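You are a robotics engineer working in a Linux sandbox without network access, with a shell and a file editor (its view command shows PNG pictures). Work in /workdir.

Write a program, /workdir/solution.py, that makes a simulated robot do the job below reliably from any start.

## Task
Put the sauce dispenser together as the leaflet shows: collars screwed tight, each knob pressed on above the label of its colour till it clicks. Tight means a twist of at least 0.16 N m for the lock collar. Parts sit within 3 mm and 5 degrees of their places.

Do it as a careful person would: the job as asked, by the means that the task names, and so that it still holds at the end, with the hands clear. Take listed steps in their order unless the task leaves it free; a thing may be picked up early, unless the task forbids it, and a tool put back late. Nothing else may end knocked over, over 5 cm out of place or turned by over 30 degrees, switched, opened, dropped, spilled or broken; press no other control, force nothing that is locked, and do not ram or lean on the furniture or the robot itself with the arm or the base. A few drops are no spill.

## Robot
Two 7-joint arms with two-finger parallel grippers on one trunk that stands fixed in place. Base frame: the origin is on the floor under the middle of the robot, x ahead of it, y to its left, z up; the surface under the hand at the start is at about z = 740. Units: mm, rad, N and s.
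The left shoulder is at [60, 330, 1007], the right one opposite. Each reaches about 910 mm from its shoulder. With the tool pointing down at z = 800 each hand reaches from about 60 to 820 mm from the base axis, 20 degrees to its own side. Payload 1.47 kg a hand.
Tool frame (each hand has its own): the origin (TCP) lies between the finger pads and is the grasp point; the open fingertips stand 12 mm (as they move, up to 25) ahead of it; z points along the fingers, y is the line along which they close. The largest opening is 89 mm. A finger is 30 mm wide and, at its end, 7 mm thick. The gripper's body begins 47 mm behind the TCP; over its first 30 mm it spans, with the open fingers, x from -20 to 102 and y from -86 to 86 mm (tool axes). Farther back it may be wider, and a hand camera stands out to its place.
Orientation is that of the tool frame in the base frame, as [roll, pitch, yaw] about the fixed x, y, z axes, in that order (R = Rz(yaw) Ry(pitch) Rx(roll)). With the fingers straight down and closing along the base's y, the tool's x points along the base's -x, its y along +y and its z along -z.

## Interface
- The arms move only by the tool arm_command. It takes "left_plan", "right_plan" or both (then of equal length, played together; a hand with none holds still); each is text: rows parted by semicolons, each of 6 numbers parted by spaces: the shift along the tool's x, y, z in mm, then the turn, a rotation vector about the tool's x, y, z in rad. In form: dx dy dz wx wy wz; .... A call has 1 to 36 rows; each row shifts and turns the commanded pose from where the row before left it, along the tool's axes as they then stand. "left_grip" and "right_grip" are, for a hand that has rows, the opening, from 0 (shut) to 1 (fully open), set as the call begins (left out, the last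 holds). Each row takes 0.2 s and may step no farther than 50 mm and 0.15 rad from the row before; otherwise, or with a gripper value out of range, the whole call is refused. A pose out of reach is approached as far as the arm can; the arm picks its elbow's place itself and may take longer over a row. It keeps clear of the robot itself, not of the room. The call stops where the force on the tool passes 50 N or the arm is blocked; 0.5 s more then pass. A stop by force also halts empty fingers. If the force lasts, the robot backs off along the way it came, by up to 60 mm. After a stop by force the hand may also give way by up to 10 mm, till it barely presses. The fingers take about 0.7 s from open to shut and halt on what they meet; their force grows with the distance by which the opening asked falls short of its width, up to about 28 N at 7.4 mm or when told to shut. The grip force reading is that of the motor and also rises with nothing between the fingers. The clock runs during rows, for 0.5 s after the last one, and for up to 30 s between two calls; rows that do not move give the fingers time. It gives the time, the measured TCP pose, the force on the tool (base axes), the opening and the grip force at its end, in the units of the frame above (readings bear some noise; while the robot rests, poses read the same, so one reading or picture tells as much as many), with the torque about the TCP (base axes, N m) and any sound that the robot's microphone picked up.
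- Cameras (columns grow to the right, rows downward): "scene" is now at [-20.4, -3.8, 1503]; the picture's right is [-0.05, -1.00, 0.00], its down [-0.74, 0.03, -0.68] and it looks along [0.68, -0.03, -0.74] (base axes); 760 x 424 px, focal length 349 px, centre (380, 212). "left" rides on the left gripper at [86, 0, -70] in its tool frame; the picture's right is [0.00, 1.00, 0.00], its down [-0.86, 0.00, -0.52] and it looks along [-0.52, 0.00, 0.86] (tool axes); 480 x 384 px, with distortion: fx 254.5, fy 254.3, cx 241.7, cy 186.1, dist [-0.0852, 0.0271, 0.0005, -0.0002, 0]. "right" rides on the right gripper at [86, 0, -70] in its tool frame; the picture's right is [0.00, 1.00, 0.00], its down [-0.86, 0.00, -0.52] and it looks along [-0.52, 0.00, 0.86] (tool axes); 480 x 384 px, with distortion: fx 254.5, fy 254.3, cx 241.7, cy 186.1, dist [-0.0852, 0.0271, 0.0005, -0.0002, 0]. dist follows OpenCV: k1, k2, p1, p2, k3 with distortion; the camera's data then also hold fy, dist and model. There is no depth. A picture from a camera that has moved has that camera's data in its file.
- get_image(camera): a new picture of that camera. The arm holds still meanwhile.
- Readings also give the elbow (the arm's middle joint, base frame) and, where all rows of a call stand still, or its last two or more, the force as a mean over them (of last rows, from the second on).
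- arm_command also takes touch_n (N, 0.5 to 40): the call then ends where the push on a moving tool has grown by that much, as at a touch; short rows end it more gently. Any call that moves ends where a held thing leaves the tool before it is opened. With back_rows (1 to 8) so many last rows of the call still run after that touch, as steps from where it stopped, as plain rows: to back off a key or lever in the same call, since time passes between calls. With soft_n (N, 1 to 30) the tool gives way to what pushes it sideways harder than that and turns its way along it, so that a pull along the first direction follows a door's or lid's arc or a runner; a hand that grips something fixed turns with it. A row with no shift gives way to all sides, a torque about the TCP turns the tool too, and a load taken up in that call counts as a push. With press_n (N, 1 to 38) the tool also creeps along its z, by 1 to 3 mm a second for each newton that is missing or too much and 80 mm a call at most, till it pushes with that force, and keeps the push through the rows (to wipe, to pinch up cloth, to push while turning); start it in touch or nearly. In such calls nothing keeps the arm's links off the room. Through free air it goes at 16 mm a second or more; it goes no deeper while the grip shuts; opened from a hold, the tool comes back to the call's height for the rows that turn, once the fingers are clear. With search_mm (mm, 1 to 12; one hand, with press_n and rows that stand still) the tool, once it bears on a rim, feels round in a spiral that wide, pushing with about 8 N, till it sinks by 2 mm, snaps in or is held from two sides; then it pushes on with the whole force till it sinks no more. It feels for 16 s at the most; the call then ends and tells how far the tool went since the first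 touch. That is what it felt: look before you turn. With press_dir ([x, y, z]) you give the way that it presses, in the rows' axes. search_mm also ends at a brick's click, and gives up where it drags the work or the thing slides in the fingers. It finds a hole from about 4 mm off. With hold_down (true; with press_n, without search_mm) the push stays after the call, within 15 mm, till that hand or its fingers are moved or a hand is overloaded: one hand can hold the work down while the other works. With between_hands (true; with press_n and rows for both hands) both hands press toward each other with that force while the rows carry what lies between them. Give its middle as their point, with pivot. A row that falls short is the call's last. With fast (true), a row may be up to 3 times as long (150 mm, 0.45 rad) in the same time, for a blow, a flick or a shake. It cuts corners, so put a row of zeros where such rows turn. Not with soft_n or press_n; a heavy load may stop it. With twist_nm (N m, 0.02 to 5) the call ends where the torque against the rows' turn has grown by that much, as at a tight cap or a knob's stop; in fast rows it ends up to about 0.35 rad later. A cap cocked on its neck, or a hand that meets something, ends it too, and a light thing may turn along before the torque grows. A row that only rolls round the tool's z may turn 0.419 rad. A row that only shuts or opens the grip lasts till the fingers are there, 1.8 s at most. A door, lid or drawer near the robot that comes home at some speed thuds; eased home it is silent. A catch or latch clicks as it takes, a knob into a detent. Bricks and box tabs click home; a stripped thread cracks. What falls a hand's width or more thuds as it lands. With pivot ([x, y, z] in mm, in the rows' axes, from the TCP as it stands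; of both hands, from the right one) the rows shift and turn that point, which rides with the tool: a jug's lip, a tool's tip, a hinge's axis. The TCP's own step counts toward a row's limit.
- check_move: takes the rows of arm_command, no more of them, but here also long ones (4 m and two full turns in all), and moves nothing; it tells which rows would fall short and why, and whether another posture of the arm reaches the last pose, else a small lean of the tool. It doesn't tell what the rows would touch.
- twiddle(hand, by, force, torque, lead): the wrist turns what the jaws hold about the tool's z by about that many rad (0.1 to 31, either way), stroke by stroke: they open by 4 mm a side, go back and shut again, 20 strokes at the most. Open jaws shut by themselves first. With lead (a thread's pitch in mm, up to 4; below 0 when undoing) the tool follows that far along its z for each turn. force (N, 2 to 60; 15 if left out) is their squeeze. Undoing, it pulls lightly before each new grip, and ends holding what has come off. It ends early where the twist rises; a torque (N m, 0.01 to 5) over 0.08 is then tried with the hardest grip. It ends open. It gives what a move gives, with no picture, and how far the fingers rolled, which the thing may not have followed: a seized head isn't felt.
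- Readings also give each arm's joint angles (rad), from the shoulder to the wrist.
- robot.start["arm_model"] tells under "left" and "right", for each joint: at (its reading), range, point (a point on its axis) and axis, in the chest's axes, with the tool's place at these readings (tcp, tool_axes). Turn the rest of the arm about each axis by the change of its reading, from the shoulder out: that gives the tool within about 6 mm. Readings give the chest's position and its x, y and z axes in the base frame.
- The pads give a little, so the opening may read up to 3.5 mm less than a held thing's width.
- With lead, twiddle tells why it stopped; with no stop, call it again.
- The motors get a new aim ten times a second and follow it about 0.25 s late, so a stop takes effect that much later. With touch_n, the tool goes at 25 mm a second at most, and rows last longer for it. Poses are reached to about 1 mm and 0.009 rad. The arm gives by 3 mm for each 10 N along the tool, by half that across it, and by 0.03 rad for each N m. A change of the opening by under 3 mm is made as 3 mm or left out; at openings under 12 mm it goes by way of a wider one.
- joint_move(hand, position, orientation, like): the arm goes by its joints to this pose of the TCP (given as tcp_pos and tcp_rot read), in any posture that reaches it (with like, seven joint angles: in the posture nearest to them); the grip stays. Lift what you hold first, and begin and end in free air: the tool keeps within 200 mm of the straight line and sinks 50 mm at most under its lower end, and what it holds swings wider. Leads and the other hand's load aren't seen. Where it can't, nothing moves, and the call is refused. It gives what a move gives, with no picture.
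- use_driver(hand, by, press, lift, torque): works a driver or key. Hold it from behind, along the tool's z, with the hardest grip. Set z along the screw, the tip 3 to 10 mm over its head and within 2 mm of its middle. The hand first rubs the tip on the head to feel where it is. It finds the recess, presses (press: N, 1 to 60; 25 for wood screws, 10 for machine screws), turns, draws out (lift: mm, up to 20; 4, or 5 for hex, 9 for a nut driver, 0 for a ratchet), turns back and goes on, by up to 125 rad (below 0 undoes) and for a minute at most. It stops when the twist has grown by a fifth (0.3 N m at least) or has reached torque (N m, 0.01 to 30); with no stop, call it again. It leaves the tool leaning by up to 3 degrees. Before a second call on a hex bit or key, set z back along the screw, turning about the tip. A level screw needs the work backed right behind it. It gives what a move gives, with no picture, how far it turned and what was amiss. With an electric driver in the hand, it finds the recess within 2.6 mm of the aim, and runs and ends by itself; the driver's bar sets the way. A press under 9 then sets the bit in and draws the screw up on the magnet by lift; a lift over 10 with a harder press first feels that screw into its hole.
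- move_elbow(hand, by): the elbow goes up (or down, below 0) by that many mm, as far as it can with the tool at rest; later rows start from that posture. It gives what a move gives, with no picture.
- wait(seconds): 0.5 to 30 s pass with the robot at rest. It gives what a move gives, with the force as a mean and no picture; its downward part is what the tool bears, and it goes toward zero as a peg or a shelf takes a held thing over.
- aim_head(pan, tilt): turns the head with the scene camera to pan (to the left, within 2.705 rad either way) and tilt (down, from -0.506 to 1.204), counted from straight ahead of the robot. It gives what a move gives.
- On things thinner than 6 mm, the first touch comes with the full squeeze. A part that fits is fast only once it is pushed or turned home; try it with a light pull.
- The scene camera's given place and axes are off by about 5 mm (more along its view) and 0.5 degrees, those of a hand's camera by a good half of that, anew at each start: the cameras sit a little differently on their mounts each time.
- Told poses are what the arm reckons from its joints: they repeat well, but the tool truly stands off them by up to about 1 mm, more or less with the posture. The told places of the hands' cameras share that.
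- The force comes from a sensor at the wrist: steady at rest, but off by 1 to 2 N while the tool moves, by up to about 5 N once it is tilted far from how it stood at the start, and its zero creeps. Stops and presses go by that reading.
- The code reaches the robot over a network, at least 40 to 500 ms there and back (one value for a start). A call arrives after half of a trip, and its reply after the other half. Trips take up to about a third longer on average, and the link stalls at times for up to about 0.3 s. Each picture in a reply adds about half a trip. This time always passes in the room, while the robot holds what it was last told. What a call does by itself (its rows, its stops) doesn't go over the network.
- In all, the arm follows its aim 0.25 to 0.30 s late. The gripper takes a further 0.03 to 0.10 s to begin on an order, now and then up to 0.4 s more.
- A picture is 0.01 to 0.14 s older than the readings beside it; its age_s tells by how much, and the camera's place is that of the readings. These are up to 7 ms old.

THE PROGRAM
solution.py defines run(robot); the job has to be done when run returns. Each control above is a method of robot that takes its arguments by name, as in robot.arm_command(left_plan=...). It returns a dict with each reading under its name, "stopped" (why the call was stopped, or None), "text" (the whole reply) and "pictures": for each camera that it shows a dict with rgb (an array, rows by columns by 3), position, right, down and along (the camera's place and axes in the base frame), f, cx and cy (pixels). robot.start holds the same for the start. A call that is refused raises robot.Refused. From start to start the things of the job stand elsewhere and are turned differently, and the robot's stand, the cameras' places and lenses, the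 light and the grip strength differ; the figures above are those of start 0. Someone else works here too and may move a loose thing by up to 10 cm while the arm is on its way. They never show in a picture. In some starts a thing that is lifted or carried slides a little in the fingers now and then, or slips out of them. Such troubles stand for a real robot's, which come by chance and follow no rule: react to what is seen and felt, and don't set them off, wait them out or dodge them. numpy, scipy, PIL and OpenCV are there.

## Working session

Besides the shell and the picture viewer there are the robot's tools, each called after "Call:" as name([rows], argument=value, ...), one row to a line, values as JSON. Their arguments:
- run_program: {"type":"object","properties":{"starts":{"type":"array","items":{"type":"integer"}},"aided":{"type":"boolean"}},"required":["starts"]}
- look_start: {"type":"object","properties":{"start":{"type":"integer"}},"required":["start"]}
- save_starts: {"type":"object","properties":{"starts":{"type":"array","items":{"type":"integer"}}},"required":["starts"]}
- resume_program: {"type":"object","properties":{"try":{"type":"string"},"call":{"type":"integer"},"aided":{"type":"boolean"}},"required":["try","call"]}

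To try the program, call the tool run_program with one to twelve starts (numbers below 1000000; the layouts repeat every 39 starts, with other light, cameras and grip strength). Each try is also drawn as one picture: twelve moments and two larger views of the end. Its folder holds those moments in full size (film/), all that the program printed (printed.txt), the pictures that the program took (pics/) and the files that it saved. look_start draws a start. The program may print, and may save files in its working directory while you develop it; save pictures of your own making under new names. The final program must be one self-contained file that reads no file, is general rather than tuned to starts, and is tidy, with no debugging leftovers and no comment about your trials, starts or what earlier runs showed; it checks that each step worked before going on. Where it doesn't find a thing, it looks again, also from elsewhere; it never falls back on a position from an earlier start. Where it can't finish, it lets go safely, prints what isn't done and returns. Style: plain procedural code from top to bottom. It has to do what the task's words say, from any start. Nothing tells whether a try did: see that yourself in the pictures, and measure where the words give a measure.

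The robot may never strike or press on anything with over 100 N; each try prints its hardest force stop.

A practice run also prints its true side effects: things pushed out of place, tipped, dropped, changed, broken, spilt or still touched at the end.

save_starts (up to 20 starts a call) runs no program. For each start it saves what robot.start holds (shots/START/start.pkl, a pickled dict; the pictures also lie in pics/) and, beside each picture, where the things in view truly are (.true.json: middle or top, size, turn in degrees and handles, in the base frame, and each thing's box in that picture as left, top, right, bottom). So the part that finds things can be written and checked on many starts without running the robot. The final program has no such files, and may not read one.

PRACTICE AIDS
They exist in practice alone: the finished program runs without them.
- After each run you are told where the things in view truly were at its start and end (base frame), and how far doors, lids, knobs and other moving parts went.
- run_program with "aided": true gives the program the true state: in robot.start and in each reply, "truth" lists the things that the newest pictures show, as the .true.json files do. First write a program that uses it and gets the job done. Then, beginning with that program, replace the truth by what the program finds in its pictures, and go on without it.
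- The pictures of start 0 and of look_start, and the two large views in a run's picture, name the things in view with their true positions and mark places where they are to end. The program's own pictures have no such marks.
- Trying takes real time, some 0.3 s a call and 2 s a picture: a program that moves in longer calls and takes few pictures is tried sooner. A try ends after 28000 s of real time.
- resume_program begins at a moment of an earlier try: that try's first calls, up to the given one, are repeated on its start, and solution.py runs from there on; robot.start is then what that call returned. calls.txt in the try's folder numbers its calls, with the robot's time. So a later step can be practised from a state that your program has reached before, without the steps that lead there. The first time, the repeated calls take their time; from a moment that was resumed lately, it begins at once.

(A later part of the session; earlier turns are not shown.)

Call:
run_program(starts=[117,118,119,120,121,122,123,124,125,126,127,128], aided=true)

```text
start 117: the program ran to its end; ended at 760 s after 485 calls; force stops 0; side effects: none; picture: runs/029_start117/film.png
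truly, at the start (base frame, mm): sauce dispenser middle [669.0, -13.0, 784.0], turned 175.0 degrees; spout lid middle [761.0, 268.0, 777.0], turned -90.0 degrees; pump barrel middle [810.0, 155.0, 799.0], turned -90.0 degrees; valve ball middle [572.0, 223.0, 748.0], turned -10.0 degrees; pump spring middle [623.0, 100.0, 760.0], turned -37.0 degrees; pump plunger middle [575.0, 103.0, 787.0], turned 162.0 degrees; spout lid middle [761.0, -328.0, 777.0], turned -90.0 degrees; pump barrel middle [810.0, -215.0, 799.0], turned -90.0 degrees; valve ball middle [595.0, -274.0, 752.0], turned -73.0 degrees; pump spring middle [626.0, -201.0, 764.0], turned 153.0 degrees; pump plunger middle [735.0, -215.0, 791.0], turned -90.0 degrees; lock collar middle [660.0, 240.0, 752.0], turned -90.0 degrees; red pump knob middle [566.0, 379.0, 751.0], turned -132.0 degrees; lock collar middle [660.0, -300.0, 752.0], turned -90.0 degrees; yellow pump knob middle [601.0, -349.0, 755.0], turned 151.0 degrees; cane basket middle [645.0, -528.0, 760.0], turned -90.0 degrees
truly, at the end (base frame, mm): sauce dispenser middle [555.0, -15.0, 784.0], turned 175.0 degrees; spout lid middle [617.0, 2.0, 858.0], turned 174.0 degrees; pump barrel middle [616.0, -9.0, 816.0], turned -96.0 degrees; pump spring middle [623.0, 100.0, 760.0], turned -37.0 degrees; pump plunger middle [575.0, 103.0, 787.0], turned 162.0 degrees; spout lid middle [498.0, 5.0, 854.0], turned 175.0 degrees; pump barrel middle [497.0, -8.0, 812.0], turned -95.0 degrees; valve ball middle [595.0, -274.0, 752.0], turned -73.0 degrees; pump spring middle [626.0, -201.0, 764.0], turned 153.0 degrees; pump plunger middle [735.0, -215.0, 791.0], turned -90.0 degrees; lock collar middle [660.0, 240.0, 752.0], turned -90.0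 degrees; red pump knob middle [566.0, 379.0, 751.0], turned -132.0 degrees; lock collar middle [660.0, -300.0, 752.0], turned -90.0 degrees; yellow pump knob middle [601.0, -349.0, 755.0], turned 151.0 degrees; red napkin middle [673.0, -545.0, 765.0], its own corners [[620.0, -453.0, 746.0], [620.0, -598.0, 747.0], [700.0, -638.0, 789.0], [734.0, -457.0, 746.0]], 35% lying open; cane basket middle [645.0, -528.0, 760.0], turned -90.0 degrees
yellow pump: the lid slipped out of the fingers
yellow pump: the lid is not seen in its place
red pump: the ball slipped out of the fingers
red pump: the ball is not seen in its place
red pump: the jaws did not close on the ball
red pump: the ball is not where it was
red pump: the ball slipped out of the fingers
red pump: the jaws did not close on the ball
red pump: the jaws did not close on the ball
Stopped: the ball of the red pump could not be fitted
Not done: ball (left hand), ball (right hand), spring (left hand), spring (right hand), plunger (left hand), plunger (right hand), collar (left hand), collar (right hand), knob (left hand), knob (right hand)
done 4 of 14, 485 calls, sim 760 s, real 1323 s

start 118: the program ran to its end; ended at 1104 s after 755 calls; force stops 0; side effects: none; picture: runs/029_start118/film.png
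truly, at the start (base frame, mm): sauce dispenser middle [532.0, -30.0, 784.0], turned -142.0 degrees; spout lid middle [667.0, 270.0, 777.0], turned -91.0 degrees; pump barrel middle [714.0, 157.0, 799.0], turned -91.0 degrees; valve ball middle [559.0, 282.0, 752.0], turned -112.0 degrees; pump spring middle [591.0, 153.0, 764.0], turned 138.0 degrees; pump plunger middle [639.0, 158.0, 791.0], turned -91.0 degrees; spout lid middle [661.0, -328.0, 777.0], turned -90.0 degrees; pump barrel middle [710.0, -215.0, 799.0], turned -90.0 degrees; valve ball middle [443.0, -264.0, 748.0], turned -43.0 degrees; pump spring middle [581.0, -194.0, 764.0], turned -68.0 degrees; pump plunger middle [635.0, -215.0, 791.0], turned -90.0 degrees; lock collar middle [452.0, 396.0, 748.0], turned -123.0 degrees; red pump knob middle [398.0, 266.0, 751.0], turned 177.0 degrees; lock collar middle [439.0, -370.0, 748.0], turned 92.0 degrees; yellow pump knob middle [541.0, -278.0, 755.0], turned 176.0 degrees; second pump tray middle [620.0, -285.0, 753.0], turned -90.0 degrees
truly, at the end (base frame, mm): sauce dispenser middle [532.0, -30.0, 784.0], turned -142.0 degrees; spout lid middle [571.0, 17.0, 854.0], turned -143.0 degrees; pump barrel middle [714.0, 157.0, 799.0], turned -91.0 degrees; valve ball middle [559.0, 282.0, 752.0], turned -112.0 degrees; pump spring middle [591.0, 153.0, 764.0], turned 138.0 degrees; pump plunger middle [639.0, 158.0, 791.0], turned -91.0 degrees; spout lid middle [473.0, -50.0, 858.0], turned -143.0 degrees; pump barrel middle [402.0, -129.0, 795.0], turned -104.0 degrees; valve ball middle [443.0, -264.0, 748.0], turned -43.0 degrees; pump spring middle [581.0, -194.0, 764.0], turned -68.0 degrees; pump plunger middle [635.0, -215.0,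 791.0], turned -90.0 degrees; lock collar middle [452.0, 396.0, 748.0], turned -123.0 degrees; red pump knob middle [398.0, 266.0, 751.0], turned 177.0 degrees; lock collar middle [439.0, -370.0, 748.0], turned 92.0 degrees; yellow pump knob middle [541.0, -278.0, 755.0], turned 176.0 degrees; teal t-shirt middle [707.0, 459.0, 788.0], its own corners (two of the hem, then the upper outer ends) [[716.0, 365.0, 748.0], [689.0, 469.0, 746.0], [836.0, 378.0, 756.0], [648.0, 390.0, 745.0]], the middle of its top edge [740.0, 569.0, 749.0], 12% lying open
yellow pump: the lid slipped out of the fingers
yellow pump: the barrel does not go in
yellow pump: the barrel does not go in
yellow pump: the barrel does not go in
yellow pump: the barrel does not go in
yellow pump: the barrel does not go in
yellow pump: the barrel does not go in
yellow pump: the barrel does not go in
Stopped: the barrel of the yellow pump could not be fitted
Not done: barrel (left hand), barrel (right hand), ball (left hand), ball (right hand), spring (left hand), spring (right hand), plunger (left hand), plunger (right hand), collar (left hand), collar (right hand), knob (left hand), knob (right hand)
done 2 of 14, 755 calls, sim 1104 s, real 1974 s

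start 119: the program ran to its end; ended at 1235 s after 587 calls; force stops 0; side effects: none; picture: runs/029_start119/film.png
truly, at the start (base frame, mm): sauce dispenser middle [554.0, -80.0, 784.0], turned -94.0 degrees; spout lid middle [661.0, 218.0, 777.0], turned -90.0 degrees; pump barrel middle [710.0, 105.0, 799.0], turned -90.0 degrees; valve ball middle [412.0, 222.0, 748.0], turned -103.0 degrees; pump spring middle [510.0, 113.0, 764.0], turned -116.0 degrees; pump plunger middle [600.0, 125.0, 791.0], turned -88.0 degrees; spout lid middle [661.0, -378.0, 777.0], turned -90.0 degrees; pump barrel middle [710.0, -265.0, 799.0], turned -90.0 degrees; valve ball middle [508.0, -420.0, 752.0], turned -47.0 degrees; pump spring middle [546.0, -253.0, 764.0], turned 100.0 degrees; pump plunger middle [635.0, -265.0, 791.0], turned -90.0 degrees; lock collar middle [519.0, 182.0, 752.0], turned 173.0 degrees; red pump knob middle [516.0, 326.0, 751.0], turned -127.0 degrees; lock collar middle [508.0, -309.0, 752.0], turned 42.0 degrees; yellow pump knob middle [436.0, -361.0, 751.0], turned 76.0 degrees; first pump tray middle [620.0, 175.0, 753.0], turned -90.0 degrees
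truly, at the end (base frame, mm): sauce dispenser middle [554.0, -80.0, 784.0], turned -94.0 degrees; spout lid middle [545.0, -19.0, 854.0], turned -94.0 degrees; pump barrel middle [559.0, -21.0, 812.0], turned 176.0 degrees; pump plunger middle [560.0, -22.0, 874.0], turned -107.0 degrees; spout lid middle [536.0, -137.0, 854.0], turned -94.0 degrees; pump barrel middle [551.0, -138.0, 812.0], turned -94.0 degrees; pump plunger middle [644.0, -121.0, 750.0], turned -36.0 degrees; lock collar middle [519.0, 182.0, 752.0], turned 173.0 degrees; red pump knob middle [516.0, 326.0, 751.0], turned -127.0 degrees; lock collar middle [508.0, -309.0, 752.0], turned 42.0 degrees; yellow pump knob middle [436.0, -361.0, 751.0], turned 76.0 degrees; teal t-shirt middle [708.0, 409.0, 788.0], its own corners (two of the hem, then the upper outer ends) [[716.0, 315.0, 748.0], [689.0, 419.0, 746.0], [837.0, 328.0, 756.0], [648.0, 340.0, 745.0]], the middle of its top edge [740.0, 519.0, 749.0], 12% lying open; red napkin middle [573.0, -595.0, 765.0], its own corners [[520.0, -503.0, 746.0], [520.0, -648.0, 747.0], [600.0, -687.0, 789.0], [634.0, -507.0, 746.0]], 35% lying open; cane basket middle [545.0, -578.0, 760.0], turned -90.0 degrees; laundry basket middle [730.0, 417.0, 782.0], turned -90.0 degrees; second pump tray middle [620.0, -335.0, 753.0], turned -90.0 degrees
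red pump: the barrel slipped out of the fingers
red pump: the hand met something on its way to the barrel
red pump: the jaws did not close on the barrel
yellow pump: the plunger slipped out of the fingers
yellow pump: there is no room to grip the plunger
yellow pump: there is no room to grip the plunger
yellow pump: there is no room to grip the plunger
yellow pump: there is no room to grip the plunger
yellow pump: there is no room to grip the plunger
yellow pump: there is no room to grip the plunger
Stopped: the plunger of the yellow pump could not be fitted
Not done: plunger (right hand), collar (left hand), collar (right hand), knob (left hand), knob (right hand)
done 9 of 14, 587 calls, sim 1236 s, real 2288 s

start 120: the program ran to its end; ended at 924 s after 575 calls; force stops 0; side effects: none; picture: runs/029_start120/film.png
truly, at the start (base frame, mm): sauce dispenser middle [685.0, -82.0, 784.0], turned 166.0 degrees; spout lid middle [725.0, 204.0, 777.0], turned -90.0 degrees; pump barrel middle [774.0, 91.0, 799.0], turned -90.0 degrees; valve ball middle [518.0, 185.0, 748.0], turned -118.0 degrees; pump spring middle [614.0, 99.0, 764.0], turned 2.0 degrees; pump plunger middle [672.0, 72.0, 791.0], turned -55.0 degrees; spout lid middle [714.0, -381.0, 777.0], turned -89.0 degrees; pump barrel middle [762.0, -267.0, 799.0], turned -89.0 degrees; valve ball middle [562.0, -416.0, 752.0], turned 150.0 degrees; pump spring middle [576.0, -251.0, 764.0], turned 148.0 degrees; pump plunger middle [644.0, -274.0, 791.0], turned -61.0 degrees; lock collar middle [624.0, 176.0, 752.0], turned -90.0 degrees; red pump knob middle [515.0, 135.0, 751.0], turned -161.0 degrees; lock collar middle [490.0, -345.0, 748.0], turned -119.0 degrees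; yellow pump knob middle [509.0, -419.0, 751.0], turned -110.0 degrees; second pump tray middle [673.0, -338.0, 753.0], turned -89.0 degrees
truly, at the end (base frame, mm): sauce dispenser middle [535.0, -42.0, 784.0], turned 165.0 degrees; spout lid middle [597.0, -44.0, 854.0], turned 164.0 degrees; pump barrel middle [593.0, -58.0, 812.0], turned 164.0 degrees; pump plunger middle [594.0, -58.0, 874.0], turned -88.0 degrees; spout lid middle [481.0, -13.0, 854.0], turned 164.0 degrees; pump barrel middle [478.0, -26.0, 812.0], turned -106.0 degrees; lock collar middle [593.0, -58.0, 864.0], turned 160.0 degrees; red pump knob middle [594.0, -58.0, 924.0], turned 153.0 degrees; lock collar middle [478.0, -26.0, 864.0], turned 71.0 degrees; yellow pump knob middle [478.0, -26.0, 924.0], turned -65.0 degrees; red napkin middle [623.0, -595.0, 765.0], its own corners [[570.0, -503.0, 746.0], [570.0, -648.0, 747.0], [650.0, -687.0, 789.0], [684.0, -507.0, 746.0]], 35% lying open; cane basket middle [595.0, -578.0, 760.0], turned -90.0 degrees; teal t-shirt middle [758.0, 409.0, 788.0], its own corners (two of the hem, then the upper outer ends) [[766.0, 315.0, 748.0], [739.0, 419.0, 746.0], [887.0, 328.0, 756.0], [698.0, 340.0, 745.0]], the middle of its top edge [790.0, 519.0, 749.0], 12% lying open; second pump tray middle [673.0, -338.0, 753.0], turned -89.0 degrees; laundry basket middle [780.0, 417.0, 782.0], turned -90.0 degrees
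red pump: the lid slipped out of the fingers
yellow pump: the ball slipped out of the fingers
red pump: the collar slipped out of the fingers
The dispenser is assembled.
done 14 of 14, 575 calls, sim 924 s, real 1774 s

start 121: the program ran to its end; ended at 1140 s after 589 calls; force stops 0; side effects: none; picture: runs/029_start121/film.png
truly, at the start (base frame, mm): sauce dispenser middle [612.0, 16.0, 784.0], turned -93.0 degrees; spout lid middle [717.0, 318.0, 777.0], turned -92.0 degrees; pump barrel middle [763.0, 203.0, 799.0], turned -92.0 degrees; valve ball middle [590.0, 301.0, 752.0], turned 120.0 degrees; pump spring middle [570.0, 205.0, 764.0], turned 78.0 degrees; pump plunger middle [654.0, 203.0, 791.0], turned -28.0 degrees; spout lid middle [711.0, -278.0, 777.0], turned -90.0 degrees; pump barrel middle [760.0, -165.0, 799.0], turned -90.0 degrees; valve ball middle [514.0, -279.0, 748.0], turned 92.0 degrees; pump spring middle [567.0, -184.0, 764.0], turned -150.0 degrees; pump plunger middle [660.0, -149.0, 791.0], turned -146.0 degrees; lock collar middle [512.0, 253.0, 748.0], turned 47.0 degrees; red pump knob middle [455.0, 357.0, 751.0], turned -107.0 degrees; lock collar middle [496.0, -214.0, 748.0], turned -110.0 degrees; yellow pump knob middle [572.0, -253.0, 755.0], turned -167.0 degrees; first pump tray middle [675.0, 276.0, 753.0], turned -92.0 degrees
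truly, at the end (base frame, mm): sauce dispenser middle [612.0, 16.0, 784.0], turned -93.0 degrees; spout lid middle [601.0, 77.0, 854.0], turned -94.0 degrees; pump barrel middle [616.0, 76.0, 812.0], turned 176.0 degrees; pump plunger middle [616.0, 76.0, 874.0], turned -45.0 degrees; spout lid middle [595.0, -43.0, 854.0], turned -94.0 degrees; pump barrel middle [610.0, -43.0, 812.0], turned -92.0 degrees; pump plunger middle [611.0, -43.0, 874.0], turned -135.0 degrees; lock collar middle [616.0, 76.0, 864.0], turned 39.0 degrees; red pump knob middle [616.0, 76.0, 924.0], turned -139.0 degrees; lock collar middle [610.0, -43.0, 864.0], turned -13.0 degrees; yellow pump knob middle [611.0, -43.0, 924.0], turned -152.0 degrees; red napkin middle [623.0, -495.0, 765.0], its own corners [[570.0, -403.0, 746.0], [570.0, -548.0, 747.0], [650.0, -587.0, 789.0], [684.0, -407.0, 746.0]], 35% lying open; cane basket middle [595.0, -478.0, 760.0], turned -90.0 degrees; teal t-shirt middle [758.0, 509.0, 788.0], its own corners (two of the hem, then the upper outer ends) [[766.0, 415.0, 748.0], [739.0, 519.0, 746.0], [887.0, 428.0, 756.0], [698.0, 440.0, 745.0]], the middle of its top edge [790.0, 619.0, 749.0], 12% lying open; laundry basket middle [780.0, 517.0, 782.0], turned -90.0 degrees; first pump tray middle [675.0, 276.0, 753.0], turned -92.0 degrees
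yellow pump: the barrel slipped out of the fingers
red pump: the spring slipped out of the fingers
red pump: the plunger slipped out of the fingers
yellow pump: the knob is not where it was
The dispenser is assembled.
done 14 of 14, 589 calls, sim 1139 s, real 1938 s

start 122: the program ran to its end; ended at 1066 s after 577 calls; force stops 0; side effects: none; picture: runs/029_start122/film.png
truly, at the start (base frame, mm): sauce dispenser middle [671.0, -81.0, 784.0], turned -13.0 degrees; spout lid middle [718.0, 195.0, 777.0], turned -92.0 degrees; pump barrel middle [763.0, 80.0, 799.0], turned -92.0 degrees; valve ball middle [481.0, 251.0, 748.0], turned -28.0 degrees; pump spring middle [645.0, 96.0, 764.0], turned 50.0 degrees; pump plunger middle [688.0, 83.0, 791.0], turned -92.0 degrees; spout lid middle [711.0, -378.0, 777.0], turned -90.0 degrees; pump barrel middle [760.0, -265.0, 799.0], turned -90.0 degrees; valve ball middle [519.0, -347.0, 748.0], turned 17.0 degrees; pump spring middle [513.0, -272.0, 760.0], turned -154.0 degrees; pump plunger middle [596.0, -244.0, 791.0], turned 11.0 degrees; lock collar middle [547.0, 355.0, 748.0], turned -65.0 degrees; red pump knob middle [489.0, 200.0, 751.0], turned -175.0 degrees; lock collar middle [610.0, -350.0, 752.0], turned -90.0 degrees; yellow pump knob middle [580.0, -410.0, 755.0], turned -90.0 degrees; first pump tray middle [676.0, 153.0, 753.0], turned -92.0 degrees
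truly, at the end (base frame, mm): sauce dispenser middle [622.0, -99.0, 784.0], turned -13.0 degrees; spout lid middle [561.0, -101.0, 854.0], turned -13.0 degrees; pump barrel middle [565.0, -86.0, 812.0], turned -101.0 degrees; pump plunger middle [565.0, -86.0, 874.0], turned -124.0 degrees; spout lid middle [677.0, -126.0, 854.0], turned -14.0 degrees; pump barrel middle [681.0, -112.0, 812.0], turned -14.0 degrees; pump plunger middle [681.0, -112.0, 874.0], turned 27.0 degrees; lock collar middle [565.0, -86.0, 864.0], turned 20.0 degrees; red pump knob middle [565.0, -86.0, 924.0], turned 158.0 degrees; lock collar middle [681.0, -112.0, 864.0], turned -96.0 degrees; yellow pump knob middle [681.0, -112.0, 924.0], turned -163.0 degrees; red napkin middle [623.0, -595.0, 765.0], its own corners [[570.0, -503.0, 746.0], [570.0, -648.0, 747.0], [650.0, -687.0, 789.0], [684.0, -507.0, 746.0]], 35% lying open; cane basket middle [595.0, -578.0, 760.0], turned -90.0 degrees; teal t-shirt middle [758.0, 409.0, 788.0], its own corners (two of the hem, then the upper outer ends) [[766.0, 315.0, 748.0], [739.0, 419.0, 746.0], [887.0, 328.0, 756.0], [698.0, 340.0, 745.0]], the middle of its top edge [790.0, 519.0, 749.0], 12% lying open; second pump tray middle [670.0, -335.0, 753.0], turned -90.0 degrees; laundry basket middle [780.0, 417.0, 782.0], turned -90.0 degrees
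yellow pump: the barrel slipped out of the fingers
yellow pump: the ball slipped out of the fingers
yellow pump: the spring is not where it was
red pump: the plunger slipped out of the fingers
The dispenser is assembled.
done 14 of 14, 577 calls, sim 1066 s, real 1963 s

start 123: the program ran to its end; ended at 1725 s after 858 calls; force stops 0; side effects: none; picture: runs/029_start123/film.png
truly, at the start (base frame, mm): sauce dispenser middle [672.0, 9.0, 784.0], turned -10.0 degrees; spout lid middle [711.0, 318.0, 777.0], turned -90.0 degrees; pump barrel middle [760.0, 205.0, 799.0], turned -90.0 degrees; valve ball middle [544.0, 292.0, 752.0], turned -37.0 degrees; pump spring middle [595.0, 220.0, 764.0], turned -72.0 degrees; pump plunger middle [692.0, 149.0, 787.0], turned 19.0 degrees; spout lid middle [711.0, -278.0, 777.0], turned -90.0 degrees; pump barrel middle [760.0, -165.0, 799.0], turned -90.0 degrees; valve ball middle [517.0, -239.0, 748.0], turned -143.0 degrees; pump spring middle [594.0, -161.0, 764.0], turned 73.0 degrees; pump plunger middle [692.0, -110.0, 787.0], turned 101.0 degrees; lock collar middle [487.0, 247.0, 748.0], turned 19.0 degrees; red pump knob middle [465.0, 318.0, 751.0], turned 176.0 degrees; lock collar middle [610.0, -250.0, 752.0], turned -90.0 degrees; yellow pump knob middle [511.0, -322.0, 751.0], turned -9.0 degrees; first pump tray middle [670.0, 275.0, 753.0], turned -90.0 degrees
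truly, at the end (base frame, mm): sauce dispenser middle [566.0, 16.0, 784.0], turned -9.0 degrees; spout lid middle [505.0, 11.0, 854.0], turned -10.0 degrees; pump barrel middle [507.0, 26.0, 812.0], turned 77.0 degrees; pump plunger middle [507.0, 26.0, 874.0], turned -4.0 degrees; spout lid middle [622.0, -8.0, 854.0], turned -11.0 degrees; pump barrel middle [625.0, 6.0, 812.0], turned -11.0 degrees; pump plunger middle [625.0, 6.0, 874.0], turned 105.0 degrees; lock collar middle [507.0, 25.0, 875.0], turned 44.0 degrees; red pump knob middle [465.0, 320.0, 751.0], turned 178.0 degrees; lock collar middle [625.0, 6.0, 864.0], turned 13.0 degrees; yellow pump knob middle [511.0, -322.0, 751.0], turned -9.0 degrees; red napkin middle [623.0, -495.0, 765.0], its own corners [[570.0, -403.0, 746.0], [570.0, -548.0, 747.0], [650.0, -587.0, 789.0], [684.0, -407.0, 746.0]], 35% lying open; cane basket middle [595.0, -478.0, 760.0], turned -90.0 degrees; teal t-shirt middle [758.0, 509.0, 788.0], its own corners (two of the hem, then the upper outer ends) [[766.0, 415.0, 748.0], [739.0, 519.0, 746.0], [887.0, 428.0, 756.0], [698.0, 440.0, 745.0]], the middle of its top edge [790.0, 619.0, 749.0], 12% lying open; laundry basket middle [780.0, 517.0, 782.0], turned -90.0 degrees; first pump tray middle [670.0, 275.0, 753.0], turned -90.0 degrees
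red pump: the lid is not where it was
red pump: the barrel slipped out of the fingers
red pump: the collar slipped out of the fingers
red pump: the collar does not come tight
red pump: the collar does not come tight
red pump: the collar does not come tight
red pump: the collar does not come tight
red pump: the collar does not come tight
red pump: the collar does not come tight
Stopped: the collar of the red pump could not be fitted
Not done: collar (left hand), knob (left hand), knob (right hand)
done 11 of 14, 858 calls, sim 1725 s, real 3903 s

start 124: the program ran to its end; ended at 916 s after 576 calls; force stops 0; side effects: none; picture: runs/029_start124/film.png
truly, at the start (base frame, mm): sauce dispenser middle [562.0, -29.0, 784.0], turned 145.0 degrees; spout lid middle [661.0, 268.0, 777.0], turned -90.0 degrees; pump barrel middle [710.0, 155.0, 799.0], turned -90.0 degrees; valve ball middle [470.0, 354.0, 748.0], turned 92.0 degrees; pump spring middle [576.0, 163.0, 764.0], turned 106.0 degrees; pump plunger middle [635.0, 155.0, 791.0], turned -90.0 degrees; spout lid middle [661.0, -328.0, 777.0], turned -90.0 degrees; pump barrel middle [710.0, -215.0, 799.0], turned -90.0 degrees; valve ball middle [462.0, -340.0, 748.0], turned 111.0 degrees; pump spring middle [565.0, -210.0, 764.0], turned -90.0 degrees; pump plunger middle [500.0, -191.0, 791.0], turned -75.0 degrees; lock collar middle [534.0, 376.0, 748.0], turned -1.0 degrees; red pump knob middle [399.0, 367.0, 751.0], turned 129.0 degrees; lock collar middle [516.0, -257.0, 752.0], turned 5.0 degrees; yellow pump knob middle [530.0, -360.0, 755.0], turned -90.0 degrees; second pump tray middle [620.0, -285.0, 753.0], turned -90.0 degrees
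truly, at the end (base frame, mm): sauce dispenser middle [539.0, -26.0, 784.0], turned 144.0 degrees; spout lid middle [597.0, -49.0, 854.0], turned 143.0 degrees; pump barrel middle [589.0, -60.0, 812.0], turned -36.0 degrees; pump plunger middle [590.0, -61.0, 874.0], turned -122.0 degrees; spout lid middle [500.0, 21.0, 854.0], turned 143.0 degrees; pump barrel middle [492.0, 10.0, 812.0], turned -127.0 degrees; pump plunger middle [492.0, 10.0, 874.0], turned -53.0 degrees; lock collar middle [589.0, -60.0, 864.0], turned -91.0 degrees; red pump knob middle [590.0, -61.0, 924.0], turned 92.0 degrees; lock collar middle [492.0, 10.0, 864.0], turned 74.0 degrees; yellow pump knob middle [492.0, 10.0, 924.0], turned -141.0 degrees; teal t-shirt middle [708.0, 459.0, 788.0], its own corners (two of the hem, then the upper outer ends) [[716.0, 365.0, 748.0], [689.0, 469.0, 746.0], [837.0, 378.0, 756.0], [648.0, 390.0, 745.0]], the middle of its top edge [740.0, 569.0, 749.0], 12% lying open; red napkin middle [573.0, -545.0, 765.0], its own corners [[520.0, -453.0, 746.0], [520.0, -598.0, 747.0], [600.0, -637.0, 789.0], [634.0, -457.0, 746.0]], 35% lying open; cane basket middle [545.0, -528.0, 760.0], turned -90.0 degrees; laundry basket middle [730.0, 467.0, 782.0], turned -90.0 degrees; second pump tray middle [620.0, -285.0, 753.0], turned -90.0 degrees
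yellow pump: the barrel slipped out of the fingers
red pump: the plunger slipped out of the fingers
yellow pump: the collar slipped out of the fingers
The dispenser is assembled.
done 14 of 14, 576 calls, sim 916 s, real 1828 s

start 125: the program ran to its end; ended at 970 s after 561 calls; force stops 0; side effects: none; picture: runs/029_start125/film.png
truly, at the start (base frame, mm): sauce dispenser middle [640.0, 67.0, 784.0], turned 11.0 degrees; spout lid middle [761.0, 368.0, 777.0], turned -90.0 degrees; pump barrel middle [810.0, 255.0, 799.0], turned -90.0 degrees; valve ball middle [596.0, 479.0, 748.0], turned 58.0 degrees; pump spring middle [599.0, 256.0, 764.0], turned 119.0 degrees; pump plunger middle [668.0, 231.0, 791.0], turned -155.0 degrees; spout lid middle [761.0, -228.0, 777.0], turned -90.0 degrees; pump barrel middle [769.0, -125.0, 799.0], turned 14.0 degrees; valve ball middle [593.0, -214.0, 752.0], turned -78.0 degrees; pump spring middle [632.0, -138.0, 764.0], turned -29.0 degrees; pump plunger middle [566.0, -97.0, 787.0], turned 12.0 degrees; lock collar middle [533.0, 432.0, 748.0], turned -88.0 degrees; red pump knob middle [546.0, 345.0, 751.0], turned 59.0 degrees; lock collar middle [660.0, -200.0, 752.0], turned -90.0 degrees; yellow pump knob middle [545.0, -166.0, 751.0], turned -112.0 degrees
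truly, at the end (base frame, mm): sauce dispenser middle [550.0, 22.0, 784.0], turned 12.0 degrees; spout lid middle [494.0, -5.0, 854.0], turned 10.0 degrees; pump barrel middle [492.0, 9.0, 812.0], turned -80.0 degrees; pump plunger middle [492.0, 8.0, 874.0], turned 169.0 degrees; spout lid middle [611.0, 20.0, 854.0], turned 10.0 degrees; pump barrel middle [608.0, 35.0, 812.0], turned -169.0 degrees; pump plunger middle [608.0, 35.0, 874.0], turned 37.0 degrees; lock collar middle [492.0, 9.0, 864.0], turned 72.0 degrees; red pump knob middle [492.0, 8.0, 924.0], turned 26.0 degrees; lock collar middle [608.0, 35.0, 864.0], turned 18.0 degrees; yellow pump knob middle [608.0, 35.0, 924.0], turned -176.0 degrees; red napkin middle [673.0, -445.0, 765.0], its own corners [[620.0, -353.0, 746.0], [620.0, -498.0, 747.0], [700.0, -538.0, 789.0], [734.0, -357.0, 746.0]], 35% lying open; cane basket middle [645.0, -428.0, 760.0], turned -90.0 degrees; teal t-shirt middle [808.0, 559.0, 788.0], its own corners (two of the hem, then the upper outer ends) [[816.0, 465.0, 748.0], [789.0, 569.0, 746.0], [937.0, 478.0, 756.0], [748.0, 490.0, 745.0]], the middle of its top edge [840.0, 669.0, 749.0], 12% lying open; first pump tray middle [720.0, 325.0, 753.0], turned -90.0 degrees; laundry basket middle [830.0, 567.0, 782.0], turned -90.0 degrees
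yellow pump: the barrel slipped out of the fingers
red pump: the collar slipped out of the fingers
yellow pump: the knob slipped out of the fingers
The dispenser is assembled.
done 14 of 14, 561 calls, sim 970 s, real 1704 s

start 126: the program ran to its end; ended at 1220 s after 606 calls; force stops 0; side effects: none; picture: runs/029_start126/film.png
truly, at the start (base frame, mm): sauce dispenser middle [570.0, 21.0, 784.0], turned -93.0 degrees; spout lid middle [661.0, 318.0, 777.0], turned -90.0 degrees; pump barrel middle [509.0, 199.0, 799.0], turned -39.0 degrees; valve ball middle [449.0, 326.0, 748.0], turned 75.0 degrees; pump spring middle [565.0, 200.0, 764.0], turned -90.0 degrees; pump plunger middle [635.0, 205.0, 791.0], turned -90.0 degrees; spout lid middle [661.0, -278.0, 777.0], turned -90.0 degrees; pump barrel middle [674.0, -154.0, 799.0], turned 54.0 degrees; valve ball middle [439.0, -291.0, 748.0], turned -89.0 degrees; pump spring middle [468.0, -179.0, 760.0], turned -87.0 degrees; pump plunger middle [589.0, -158.0, 791.0], turned 77.0 degrees; lock collar middle [560.0, 290.0, 752.0], turned -90.0 degrees; red pump knob middle [458.0, 271.0, 751.0], turned -59.0 degrees; lock collar middle [560.0, -250.0, 752.0], turned -90.0 degrees; yellow pump knob middle [503.0, -321.0, 755.0], turned 53.0 degrees; first pump tray middle [620.0, 275.0, 753.0], turned -90.0 degrees
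truly, at the end (base frame, mm): sauce dispenser middle [570.0, 21.0, 784.0], turned -93.0 degrees; spout lid middle [559.0, 82.0, 854.0], turned -94.0 degrees; pump barrel middle [573.0, 81.0, 812.0], turned -5.0 degrees; pump plunger middle [573.0, 81.0, 874.0], turned -110.0 degrees; spout lid middle [553.0, -37.0, 854.0], turned -94.0 degrees; pump barrel middle [567.0, -38.0, 812.0], turned 87.0 degrees; pump plunger middle [568.0, -38.0, 874.0], turned 90.0 degrees; lock collar middle [573.0, 81.0, 864.0], turned 100.0 degrees; red pump knob middle [573.0, 81.0, 924.0], turned -92.0 degrees; lock collar middle [567.0, -38.0, 864.0], turned 99.0 degrees; yellow pump knob middle [568.0, -38.0, 924.0], turned 7.0 degrees; red napkin middle [573.0, -495.0, 765.0], its own corners [[520.0, -403.0, 746.0], [520.0, -548.0, 747.0], [600.0, -587.0, 789.0], [634.0, -407.0, 746.0]], 35% lying open; teal t-shirt middle [708.0, 509.0, 788.0], its own corners (two of the hem, then the upper outer ends) [[716.0, 415.0, 748.0], [689.0, 519.0, 746.0], [837.0, 428.0, 756.0], [648.0, 440.0, 745.0]], the middle of its top edge [740.0, 619.0, 749.0], 12% lying open; cane basket middle [545.0, -478.0, 760.0], turned -90.0 degrees; laundry basket middle [730.0, 517.0, 782.0], turned -90.0 degrees; first pump tray middle [620.0, 275.0, 753.0], turned -90.0 degrees
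yellow pump: the barrel slipped out of the fingers
red pump: the barrel slipped out of the fingers
yellow pump: the spring slipped out of the fingers
red pump: the collar slipped out of the fingers
The dispenser is assembled.
done 14 of 14, 606 calls, sim 1220 s, real 2106 s

start 127: the program ran to its end; ended at 1400 s after 761 calls; force stops 0; side effects: none; picture: runs/029_start127/film.png
truly, at the start (base frame, mm): sauce dispenser middle [605.0, -147.0, 784.0], turned 1.0 degrees; spout lid middle [711.0, 168.0, 777.0], turned -90.0 degrees; pump barrel middle [760.0, 55.0, 799.0], turned -90.0 degrees; valve ball middle [540.0, 223.0, 752.0], turned -103.0 degrees; pump spring middle [549.0, 34.0, 764.0], turned 172.0 degrees; pump plunger middle [685.0, 55.0, 791.0], turned -90.0 degrees; spout lid middle [711.0, -428.0, 777.0], turned -90.0 degrees; pump barrel middle [760.0, -315.0, 799.0], turned -90.0 degrees; valve ball middle [558.0, -396.0, 752.0], turned -18.0 degrees; pump spring middle [567.0, -291.0, 764.0], turned -122.0 degrees; pump plunger middle [705.0, -337.0, 791.0], turned -67.0 degrees; lock collar middle [610.0, 198.0, 752.0], turned -17.0 degrees; red pump knob middle [474.0, 185.0, 751.0], turned -1.0 degrees; lock collar middle [610.0, -400.0, 752.0], turned -90.0 degrees; yellow pump knob middle [488.0, -372.0, 751.0], turned 114.0 degrees; first pump tray middle [670.0, 124.0, 753.0], turned -90.0 degrees
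truly, at the end (base frame, mm): sauce dispenser middle [592.0, -112.0, 784.0], turned -1.0 degrees; spout lid middle [532.0, -125.0, 854.0], turned -2.0 degrees; pump barrel middle [533.0, -111.0, 812.0], turned 178.0 degrees; pump plunger middle [532.0, -111.0, 874.0], turned -120.0 degrees; spout lid middle [652.0, -126.0, 854.0], turned -2.0 degrees; pump barrel middle [652.0, -111.0, 812.0], turned -2.0 degrees; pump plunger middle [653.0, -111.0, 874.0], turned -55.0 degrees; lock collar middle [533.0, -111.0, 864.0], turned 30.0 degrees; red pump knob middle [532.0, -111.0, 924.0], turned -18.0 degrees; lock collar middle [652.0, -111.0, 864.0], turned 125.0 degrees; yellow pump knob middle [653.0, -111.0, 924.0], turned 143.0 degrees; second pump tray middle [670.0, -385.0, 753.0], turned -90.0 degrees; teal t-shirt middle [758.0, 359.0, 788.0], its own corners (two of the hem, then the upper outer ends) [[766.0, 265.0, 748.0], [739.0, 369.0, 746.0], [887.0, 278.0, 756.0], [698.0, 290.0, 745.0]], the middle of its top edge [790.0, 469.0, 749.0], 12% lying open; red napkin middle [623.0, -645.0, 765.0], its own corners [[570.0, -553.0, 746.0], [570.0, -698.0, 747.0], [649.0, -737.0, 789.0], [684.0, -557.0, 746.0]], 35% lying open; cane basket middle [595.0, -628.0, 760.0], turned -90.0 degrees; laundry basket middle [780.0, 367.0, 782.0], turned -90.0 degrees
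yellow pump: the lid slipped out of the fingers
red pump: the jaws did not close on the ball
red pump: the jaws did not close on the ball
red pump: the jaws did not close on the ball
red pump: the ball slipped out of the fingers
red pump: the plunger slipped out of the fingers
red pump: the collar slipped out of the fingers
The dispenser is assembled.
done 14 of 14, 761 calls, sim 1400 s, real 2334 s

start 128: the program ran to its end; ended at 1268 s after 730 calls; force stops 0; side effects: none; picture: runs/029_start128/film.png
truly, at the start (base frame, mm): sauce dispenser middle [635.0, -30.0, 784.0], turned -90.0 degrees; spout lid middle [711.0, 268.0, 777.0], turned -90.0 degrees; pump barrel middle [623.0, 135.0, 799.0], turned -134.0 degrees; valve ball middle [497.0, 319.0, 748.0], turned 2.0 degrees; pump spring middle [554.0, 148.0, 764.0], turned 140.0 degrees; pump plunger middle [685.0, 155.0, 791.0], turned -90.0 degrees; spout lid middle [711.0, -328.0, 777.0], turned -90.0 degrees; pump barrel middle [642.0, -195.0, 799.0], turned 153.0 degrees; valve ball middle [505.0, -325.0, 748.0], turned -104.0 degrees; pump spring middle [547.0, -207.0, 764.0], turned 110.0 degrees; pump plunger middle [707.0, -239.0, 791.0], turned -57.0 degrees; lock collar middle [502.0, 264.0, 748.0], turned 107.0 degrees; red pump knob middle [547.0, 361.0, 751.0], turned -42.0 degrees; lock collar middle [488.0, -375.0, 748.0], turned 156.0 degrees; yellow pump knob middle [490.0, -279.0, 751.0], turned 71.0 degrees; second pump tray middle [670.0, -285.0, 753.0], turned -90.0 degrees
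truly, at the end (base frame, mm): sauce dispenser middle [635.0, -30.0, 784.0], turned -90.0 degrees; spout lid middle [621.0, 30.0, 854.0], turned -91.0 degrees; pump barrel middle [635.0, 30.0, 812.0], turned -91.0 degrees; pump plunger middle [636.0, 30.0, 874.0], turned 34.0 degrees; spout lid middle [621.0, -90.0, 854.0], turned -91.0 degrees; pump barrel middle [634.0, -90.0, 812.0], turned 178.0 degrees; pump plunger middle [635.0, -90.0, 874.0], turned -44.0 degrees; lock collar middle [635.0, 30.0, 864.0], turned -33.0 degrees; red pump knob middle [636.0, 30.0, 924.0], turned 17.0 degrees; lock collar middle [634.0, -90.0, 864.0], turned 162.0 degrees; yellow pump knob middle [635.0, -90.0, 924.0], turned 86.0 degrees; red napkin middle [623.0, -545.0, 765.0], its own corners [[570.0, -453.0, 746.0], [570.0, -598.0, 747.0], [650.0, -637.0, 789.0], [684.0, -457.0, 746.0]], 35% lying open; cane basket middle [595.0, -528.0, 760.0], turned -90.0 degrees; teal t-shirt middle [758.0, 459.0, 788.0], its own corners (two of the hem, then the upper outer ends) [[766.0, 365.0, 748.0], [739.0, 469.0, 746.0], [887.0, 378.0, 756.0], [698.0, 390.0, 745.0]], the middle of its top edge [790.0, 569.0, 749.0], 12% lying open; laundry basket middle [780.0, 467.0, 782.0], turned -90.0 degrees; second pump tray middle [670.0, -285.0, 753.0], turned -90.0 degrees
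red pump: the lid slipped out of the fingers
yellow pump: the lid slipped out of the fingers
yellow pump: the spring slipped out of the fingers
red pump: the plunger slipped out of the fingers
red pump: there is no room to grip the plunger
red pump: the hand met something on its way to the plunger
red pump: the jaws did not close on the plunger
The dispenser is assembled.
done 14 of 14, 730 calls, sim 1268 s, real 2307 s
```

```bash
cd /workdir; grep -v "CHECK" runs/029_start117/log.txt | cut -c1-170 | sed -n 8,150p | grep -v "seated body\|  body q\|feel free"
```

```text
  87.0 #45   loose lid q 0.81 [775.5, 268.8, 776.0] err [0.5, 0.8, -1.0] yaw 0.1 tilt 0.0/0
  94.3 #49 PLANNED {('right', 'lid'): 1.08, ('left', 'ball'): 0.79, ('right', 'collar'): 1.03}
 100.4 #52   held lid q 0.74 err [-0.0, 0.2, -1.2] yaw -0.1 tilt 0.1/0
 102.1 #55   held lid q 0.75 err [0.1, -0.9, -0.5] yaw 0.3 tilt 0.0/0
 116.1 #65   seen lid 1 q 0.84 [614.5, -19.6, 820.1] err [-0.0, 0.4, -1.4] yaw -0.5 tilt 0.3/0
 119.2 #68   seen lid 2 q 0.80 [614.6, -19.2, 820.2] err [-0.0, 0.5, -1.2] yaw -0.3 tilt 0.3/0
 119.2 #68   seated lid q 0.81 [614.7, -19.0, 820.1] err [0.0, 0.9, -1.4] yaw -0.3 tilt 0.1/0
 119.2 #68   check_seat left lid True
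 119.2 #68 DONE left lid
 127.3 #74 GRASP right ('right', 'lid') [717.72, -326.4, 793.56, 0.0, -0.0, -0.0] tw -0.01 open 29 cost 0
 131.4 #77   loose lid q 0.82 [775.9, -327.1, 776.0] err [0.9, 0.9, -1.0] yaw 0.0 tilt 0.0/0
 144.8 #82 DROP right lid 1.08 [495.2, -9.1, 852.6]
 147.0 #84 TROUBLE in ('insert', 'right', 'lid') the lid slipped out of the fingers
 154.9 #89   seen lid 1 q 0.80 [496.1, -4.3, 825.1] err [0.2, 1.1, 0.3] yaw 0.1 tilt 2.9/3
 156.6 #92   seen lid 2 q 0.71 [496.1, -5.4, 825.3] err [0.3, 1.0, 0.0] yaw -0.3 tilt 0.9/3
 156.6 #92   check_seat right lid False
 158.0 #96 GRASP right ('right', 'lid') [501.36, 52.05, 877.11, 1.48, 0.02, -0.0] tw 0.76 open 29 cost 2
 162.2 #99   loose lid q 0.59 [495.3, -5.2, 857.7] err [-0.5, 1.7, -0.0] yaw 0.2 tilt 0.9/3
 170.8 #106   held lid q 0.49 err [-0.2, 1.5, -0.2] yaw 0.4 tilt 1.7/2
 172.7 #109   held lid q 0.63 err [-0.5, 2.5, 0.3] yaw -0.4 tilt 0.2/0
 178.9 #114   feel touched foot [495.9, -8.3, 827.9] F [-0.3, -0.4, -0.9] T [0.09, -0.11, -0.02] w 12.0
 180.0 #116   held lid q 0.64 err [-0.1, 2.0, 0.7] yaw -0.2 tilt 0.5/0
 185.8 #120   feel touched foot [495.2, -11.3, 822.9] F [0.0, -0.4, -1.4] T [0.04, -0.03, 0.0] w 12.0
 192.8 #125   seen lid 1 q 0.83 [495.5, -13.2, 823.8] err [-0.3, -0.3, -0.1] yaw 0.4 tilt 1.7/3
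 194.4 #128   seen lid 2 q 0.76 [495.2, -13.5, 825.5] err [-0.2, -0.3, 1.5] yaw 0.3 tilt 2.3/3
 194.4 #128   check_seat right lid False
 194.4 #128 TROUBLE in ('make_fast', 'right', 'lid') the lid is not seen in its place
 202.3 #133   seen lid 1 q 0.84 [495.4, -12.9, 824.0] err [-0.3, -0.0, 0.1] yaw 0.3 tilt 1.6/3
 204.1 #136   seen lid 2 q 0.78 [494.8, -13.1, 825.1] err [-0.6, -0.1, 1.2] yaw 0.3 tilt 1.9/3
 204.1 #136   check_seat right lid False
 206.2 #140 GRASP right ('right', 'lid') [500.95, 46.73, 874.04, 1.47, -0.03, 0.01] tw 0.77 open 29 cost 3
 211.0 #143   loose lid q 0.76 [494.8, -10.5, 858.2] err [-0.9, 1.4, 1.7] yaw 0.5 tilt 1.9/3
 219.7 #150   held lid q 0.72 err [0.2, 0.8, -0.1] yaw 0.6 tilt 0.9/1
 222.3 #153   held lid q 0.67 err [-0.2, 1.3, 0.6] yaw 0.6 tilt 0.3/0
 229.4 #157   feel touched foot [494.2, -8.1, 821.9] F [-0.1, 0.1, -1.9] T [0.08, 0.0, 0.01] w 12.0
 236.2 #162   seen lid 1 q 0.83 [495.1, -7.7, 820.8] err [0.3, 1.0, -0.6] yaw 0.5 tilt 0.5/0
 237.9 #165   seen lid 2 q 0.76 [495.3, -7.8, 821.1] err [0.7, 1.0, -0.4] yaw 0.3 tilt 0.1/0
 237.9 #165   seated lid q 0.76 [495.5, -7.9, 821.1] err [0.9, 1.0, -0.4] yaw 0.3 tilt 0.0/0
 237.9 #165   check_seat right lid True
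 237.9 #165 DONE right lid
 237.9 #166 GRASP right ('right', 'barrel') [805.0, -214.4, 858.45, 0.15, 0.06, -0.38] tw 0.00 open 50 cost 15
 242.1 #169   loose barrel q 0.66 [809.9, -214.0, 799.8] err [-0.1, 1.0, 0.8] yaw 0.1 tilt 0.0/0
 253.6 #176   held barrel q 0.51 err [-0.7, 1.2, -0.1] yaw 0.4 tilt 0.5/0
 253.6 #176   seated lid q 0.72 [495.5, -8.0, 821.2] err [0.8, 0.9, -0.3] yaw 0.4 tilt 0.2/0
 261.6 #181   held barrel q 0.44 err [-0.4, 0.9, 0.2] yaw -0.5 tilt 0.9/0
 261.6 #181   seated lid q 0.73 [495.5, -8.2, 821.1] err [-0.2, 0.5, -0.3] yaw -0.5 tilt 0.3/0
 268.6 #185   feel touched foot [495.8, -8.0, 757.5] F [-0.1, 0.5, 0.1] T [-0.05, -0.06, -0.02] w 32.0
 273.9 #190   seen barrel 1 q 0.79 [498.5, -6.1, 754.7] err [1.4, 1.8, -2.3] yaw -0.9 tilt 0.1/0
 275.9 #193   seen barrel 2 q 0.62 [497.7, -8.3, 758.2] err [0.5, -0.1, 1.2] yaw -1.0 tilt 0.3/0
 275.9 #193   seated barrel q 0.71 [497.5, -8.3, 756.8] err [0.5, -0.2, -0.2] yaw -0.9 tilt 0.1/0
 275.9 #193   check_seat right barrel True
 275.9 #193 DONE right barrel
 283.1 #196 POSTURE right True [0.22, 0.2, -0.56, 1.57, 0.1, 1.41, -0.34]
 283.1 #197 GRASP left ('left', 'barrel') [804.42, 156.96, 858.3, -0.23, -0.09, -0.37] tw 0.00 open 50 cost 15
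 287.1 #200   loose barrel q 0.61 [810.1, 155.5, 799.8] err [0.1, 0.5, 0.8] yaw -0.3 tilt 0.0/0
 297.8 #207   held barrel q 0.51 err [-0.2, 0.7, -0.8] yaw -0.3 tilt 0.5/1
 297.8 #207   seated lid q 0.76 [614.7, -19.1, 820.3] err [0.1, 0.8, -1.2] yaw -0.3 tilt 0.1/0
 307.2 #214   held barrel q 0.45 err [-0.1, -0.1, -0.2] yaw -0.4 tilt 0.2/1
 307.2 #214   seated lid q 0.78 [614.7, -19.2, 820.3] err [0.0, 0.7, -1.2] yaw -0.2 tilt 0.2/0
 315.8 #220   feel touched foot [615.2, -19.2, 756.6] F [0.3, -0.1, 0.5] T [-0.01, 0.02, 0.01] w 32.0
 320.4 #225   seen barrel 1 q 0.71 [612.9, -18.5, 757.1] err [-0.7, 0.2, 0.1] yaw -0.4 tilt 1.5/0
 323.8 #228   seen barrel 2 q 0.71 [614.0, -18.7, 756.6] err [-0.1, 0.2, -0.4] yaw -0.2 tilt 0.9/0
 323.8 #228   seated barrel q 0.77 [615.4, -18.8, 756.4] err [0.5, 0.3, -0.6] yaw -0.1 tilt 0.2/0
 323.8 #228   check_seat left barrel True
 323.8 #228 DONE left barrel
 323.8 #229 GRASP left ('left', 'ball') [566.55, 222.92, 771.9, -0.03, 0.01, 0.2] tw 0.18 open 33 cost 60
 333.2 #232   loose ball q 0.49 [572.0, 223.5, 747.9] err [0.0, 0.5, -0.1] yaw 0.0 tilt 0.0/0
 344.6 #237 DROP left ball 0.79 [609.6, 21.9, 907.4]
 346.8 #239 TROUBLE in ('insert', 'left', 'ball') the ball slipped out of the fingers
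 382.9 #264   loose ball q 0.87 [609.9, 21.7, 840.0] err [0.9, 0.7, 0.0] yaw 0.0 tilt 0.0/3
 382.9 #264   inspect ('left', 'ball') [610.0, 22.0, 840.0] True
 382.9 #264 SEARCHED ('left', 'ball') True [609.9, 21.7, 840.0] err [0.9, 0.7, 0.0] yaw 0.0 tilt 0.0/3
 382.9 #265 GRASP left ('left', 'ball') [612.55, 25.98, 858.98, -2.13, 0.0, 0.0] tw -1.63 open 33 cost 242
 407.4 #268 GRASP right ('left', 'ball') [612.55, 25.98, 858.98, -2.13, 0.0, 0.0] tw -2.70 open 33 cost 248
 413.7 #271   loose ball q 0.44 [609.9, 22.2, 840.1] err [0.9, 1.2, 0.1] yaw 0.0 tilt 0.0/3
 425.1 #278   held ball q 0.44 err [-0.4, -0.3, 1.8] yaw 0.0 tilt 0.2/9
 425.1 #278   seated barrel q 0.50 [615.3, -18.8, 756.3] err [1.5, -8.7, -4.7] yaw 0.9 tilt 0.2/3
 433.3 #285   bore ball 0.288
 433.3 #285   bore ball 0.305
 433.3 #285   check_seat left ball False
 433.3 #285 TROUBLE in ('make_fast', 'left', 'ball') the ball is not seen in its place
 441.7 #290   bore ball 0.267
 441.7 #290   bore ball 0.305
 441.7 #290   check_seat left ball False
 481.9 #315 POSTURE left True [0.21, 0.2, -0.54, 1.56, 0.11, 1.41, -0.35]
 486.3 #318   loose ball q 0.19 [555.7, -82.2, 840.0] err [-39.3, 191.8, 88.0] yaw 0.0 tilt 0.0/0
 486.3 #318   inspect ('left', 'ball') [554.0, -76.0, 840.0] True
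 486.3 #318 SEARCHED ('left', 'ball') True [555.7, -82.2, 840.0] err [-39.3, 191.8, 88.0] yaw 0.0 tilt 0.0/0
 486.3 #319 GRASP left ('left', 'ball') [555.7, -82.17, 862.44, -0.69, -0.0, -0.0] tw 0.00 open 33 cost 20
 493.8 #322   loose ball q 0.21 [561.3, -81.0, 839.9] err [-33.7, 193.0, 87.9] yaw 0.0 tilt 0.0/0
 501.4 #327 TROUBLE in ('pick_up',) the jaws did not close on the ball
 510.0 #332   bore ball 0.246
 510.0 #332   bore ball 0.305
 510.0 #332   check_seat left ball False
 541.4 #355   loose ball q 0.27 [660.5, -87.4, 840.0] err [65.5, 186.6, 88.0] yaw 0.0 tilt 0.0/0
 541.4 #355   inspect ('left', 'ball') [658.0, -84.0, 840.0] True
 541.4 #355 SEARCHED ('left', 'ball') True [660.5, -87.4, 840.0] err [65.5, 186.6, 88.0] yaw 0.0 tilt 0.0/0
 541.4 #356 GRASP left ('left', 'ball') [662.02, -87.21, 863.09, 0.11, 0.02, -0.2] tw 0.72 open 33 cost 54
 549.5 #359   loose ball q 0.27 none
 553.0 #362   loose ball q 0.10 none
 553.0 #362 TROUBLE in ('measure_from_above',) the ball is not where it was
 561.8 #367   bore ball 0.268
 561.8 #367   bore ball 0.305
 561.8 #367   check_seat left ball False
 595.5 #390   loose ball q 0.63 [615.4, 195.1, 754.1] err [20.4, 469.1, 2.1] yaw 0.0 tilt 0.0/0
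 595.5 #390   inspect ('left', 'ball') [615.1, 195.4, 754.0] True
 595.5 #390 SEARCHED ('left', 'ball') True [615.4, 195.1, 754.1] err [20.4, 469.1, 2.1] yaw 0.0 tilt 0.0/0
 595.5 #391 GRASP left ('left', 'ball') [612.16, 194.09, 772.75, 0.3, 0.06, -0.19] tw 0.54 open 33 cost 19
 602.4 #394   loose ball q 0.61 [617.7, 195.7, 754.1] err [22.7, 469.7, 2.1] yaw 0.0 tilt 0.0/0
 607.4 #398 STOP stopped in row 2 (left hand): the held thing left the tool; the commanded pose is now the measured one
 608.3 #398 TROUBLE in ('pick_up',) the ball slipped out of the fingers
 645.4 #423   loose ball q 0.22 [556.4, -77.2, 840.0] err [-38.6, 196.8, 88.0] yaw 0.0 tilt 0.0/0
 645.4 #423   inspect ('left', 'ball') [554.0, -76.0, 840.0] True
 645.4 #423 SEARCHED ('left', 'ball') True [556.4, -77.2, 840.0] err [-38.6, 196.8, 88.0] yaw 0.0 tilt 0.0/0
 645.4 #424 GRASP left ('left', 'ball') [556.36, -77.17, 862.45, 0.39, -0.0, -0.0] tw 1.08 open 33 cost 42
 662.8 #427   loose ball q 0.14 none
```

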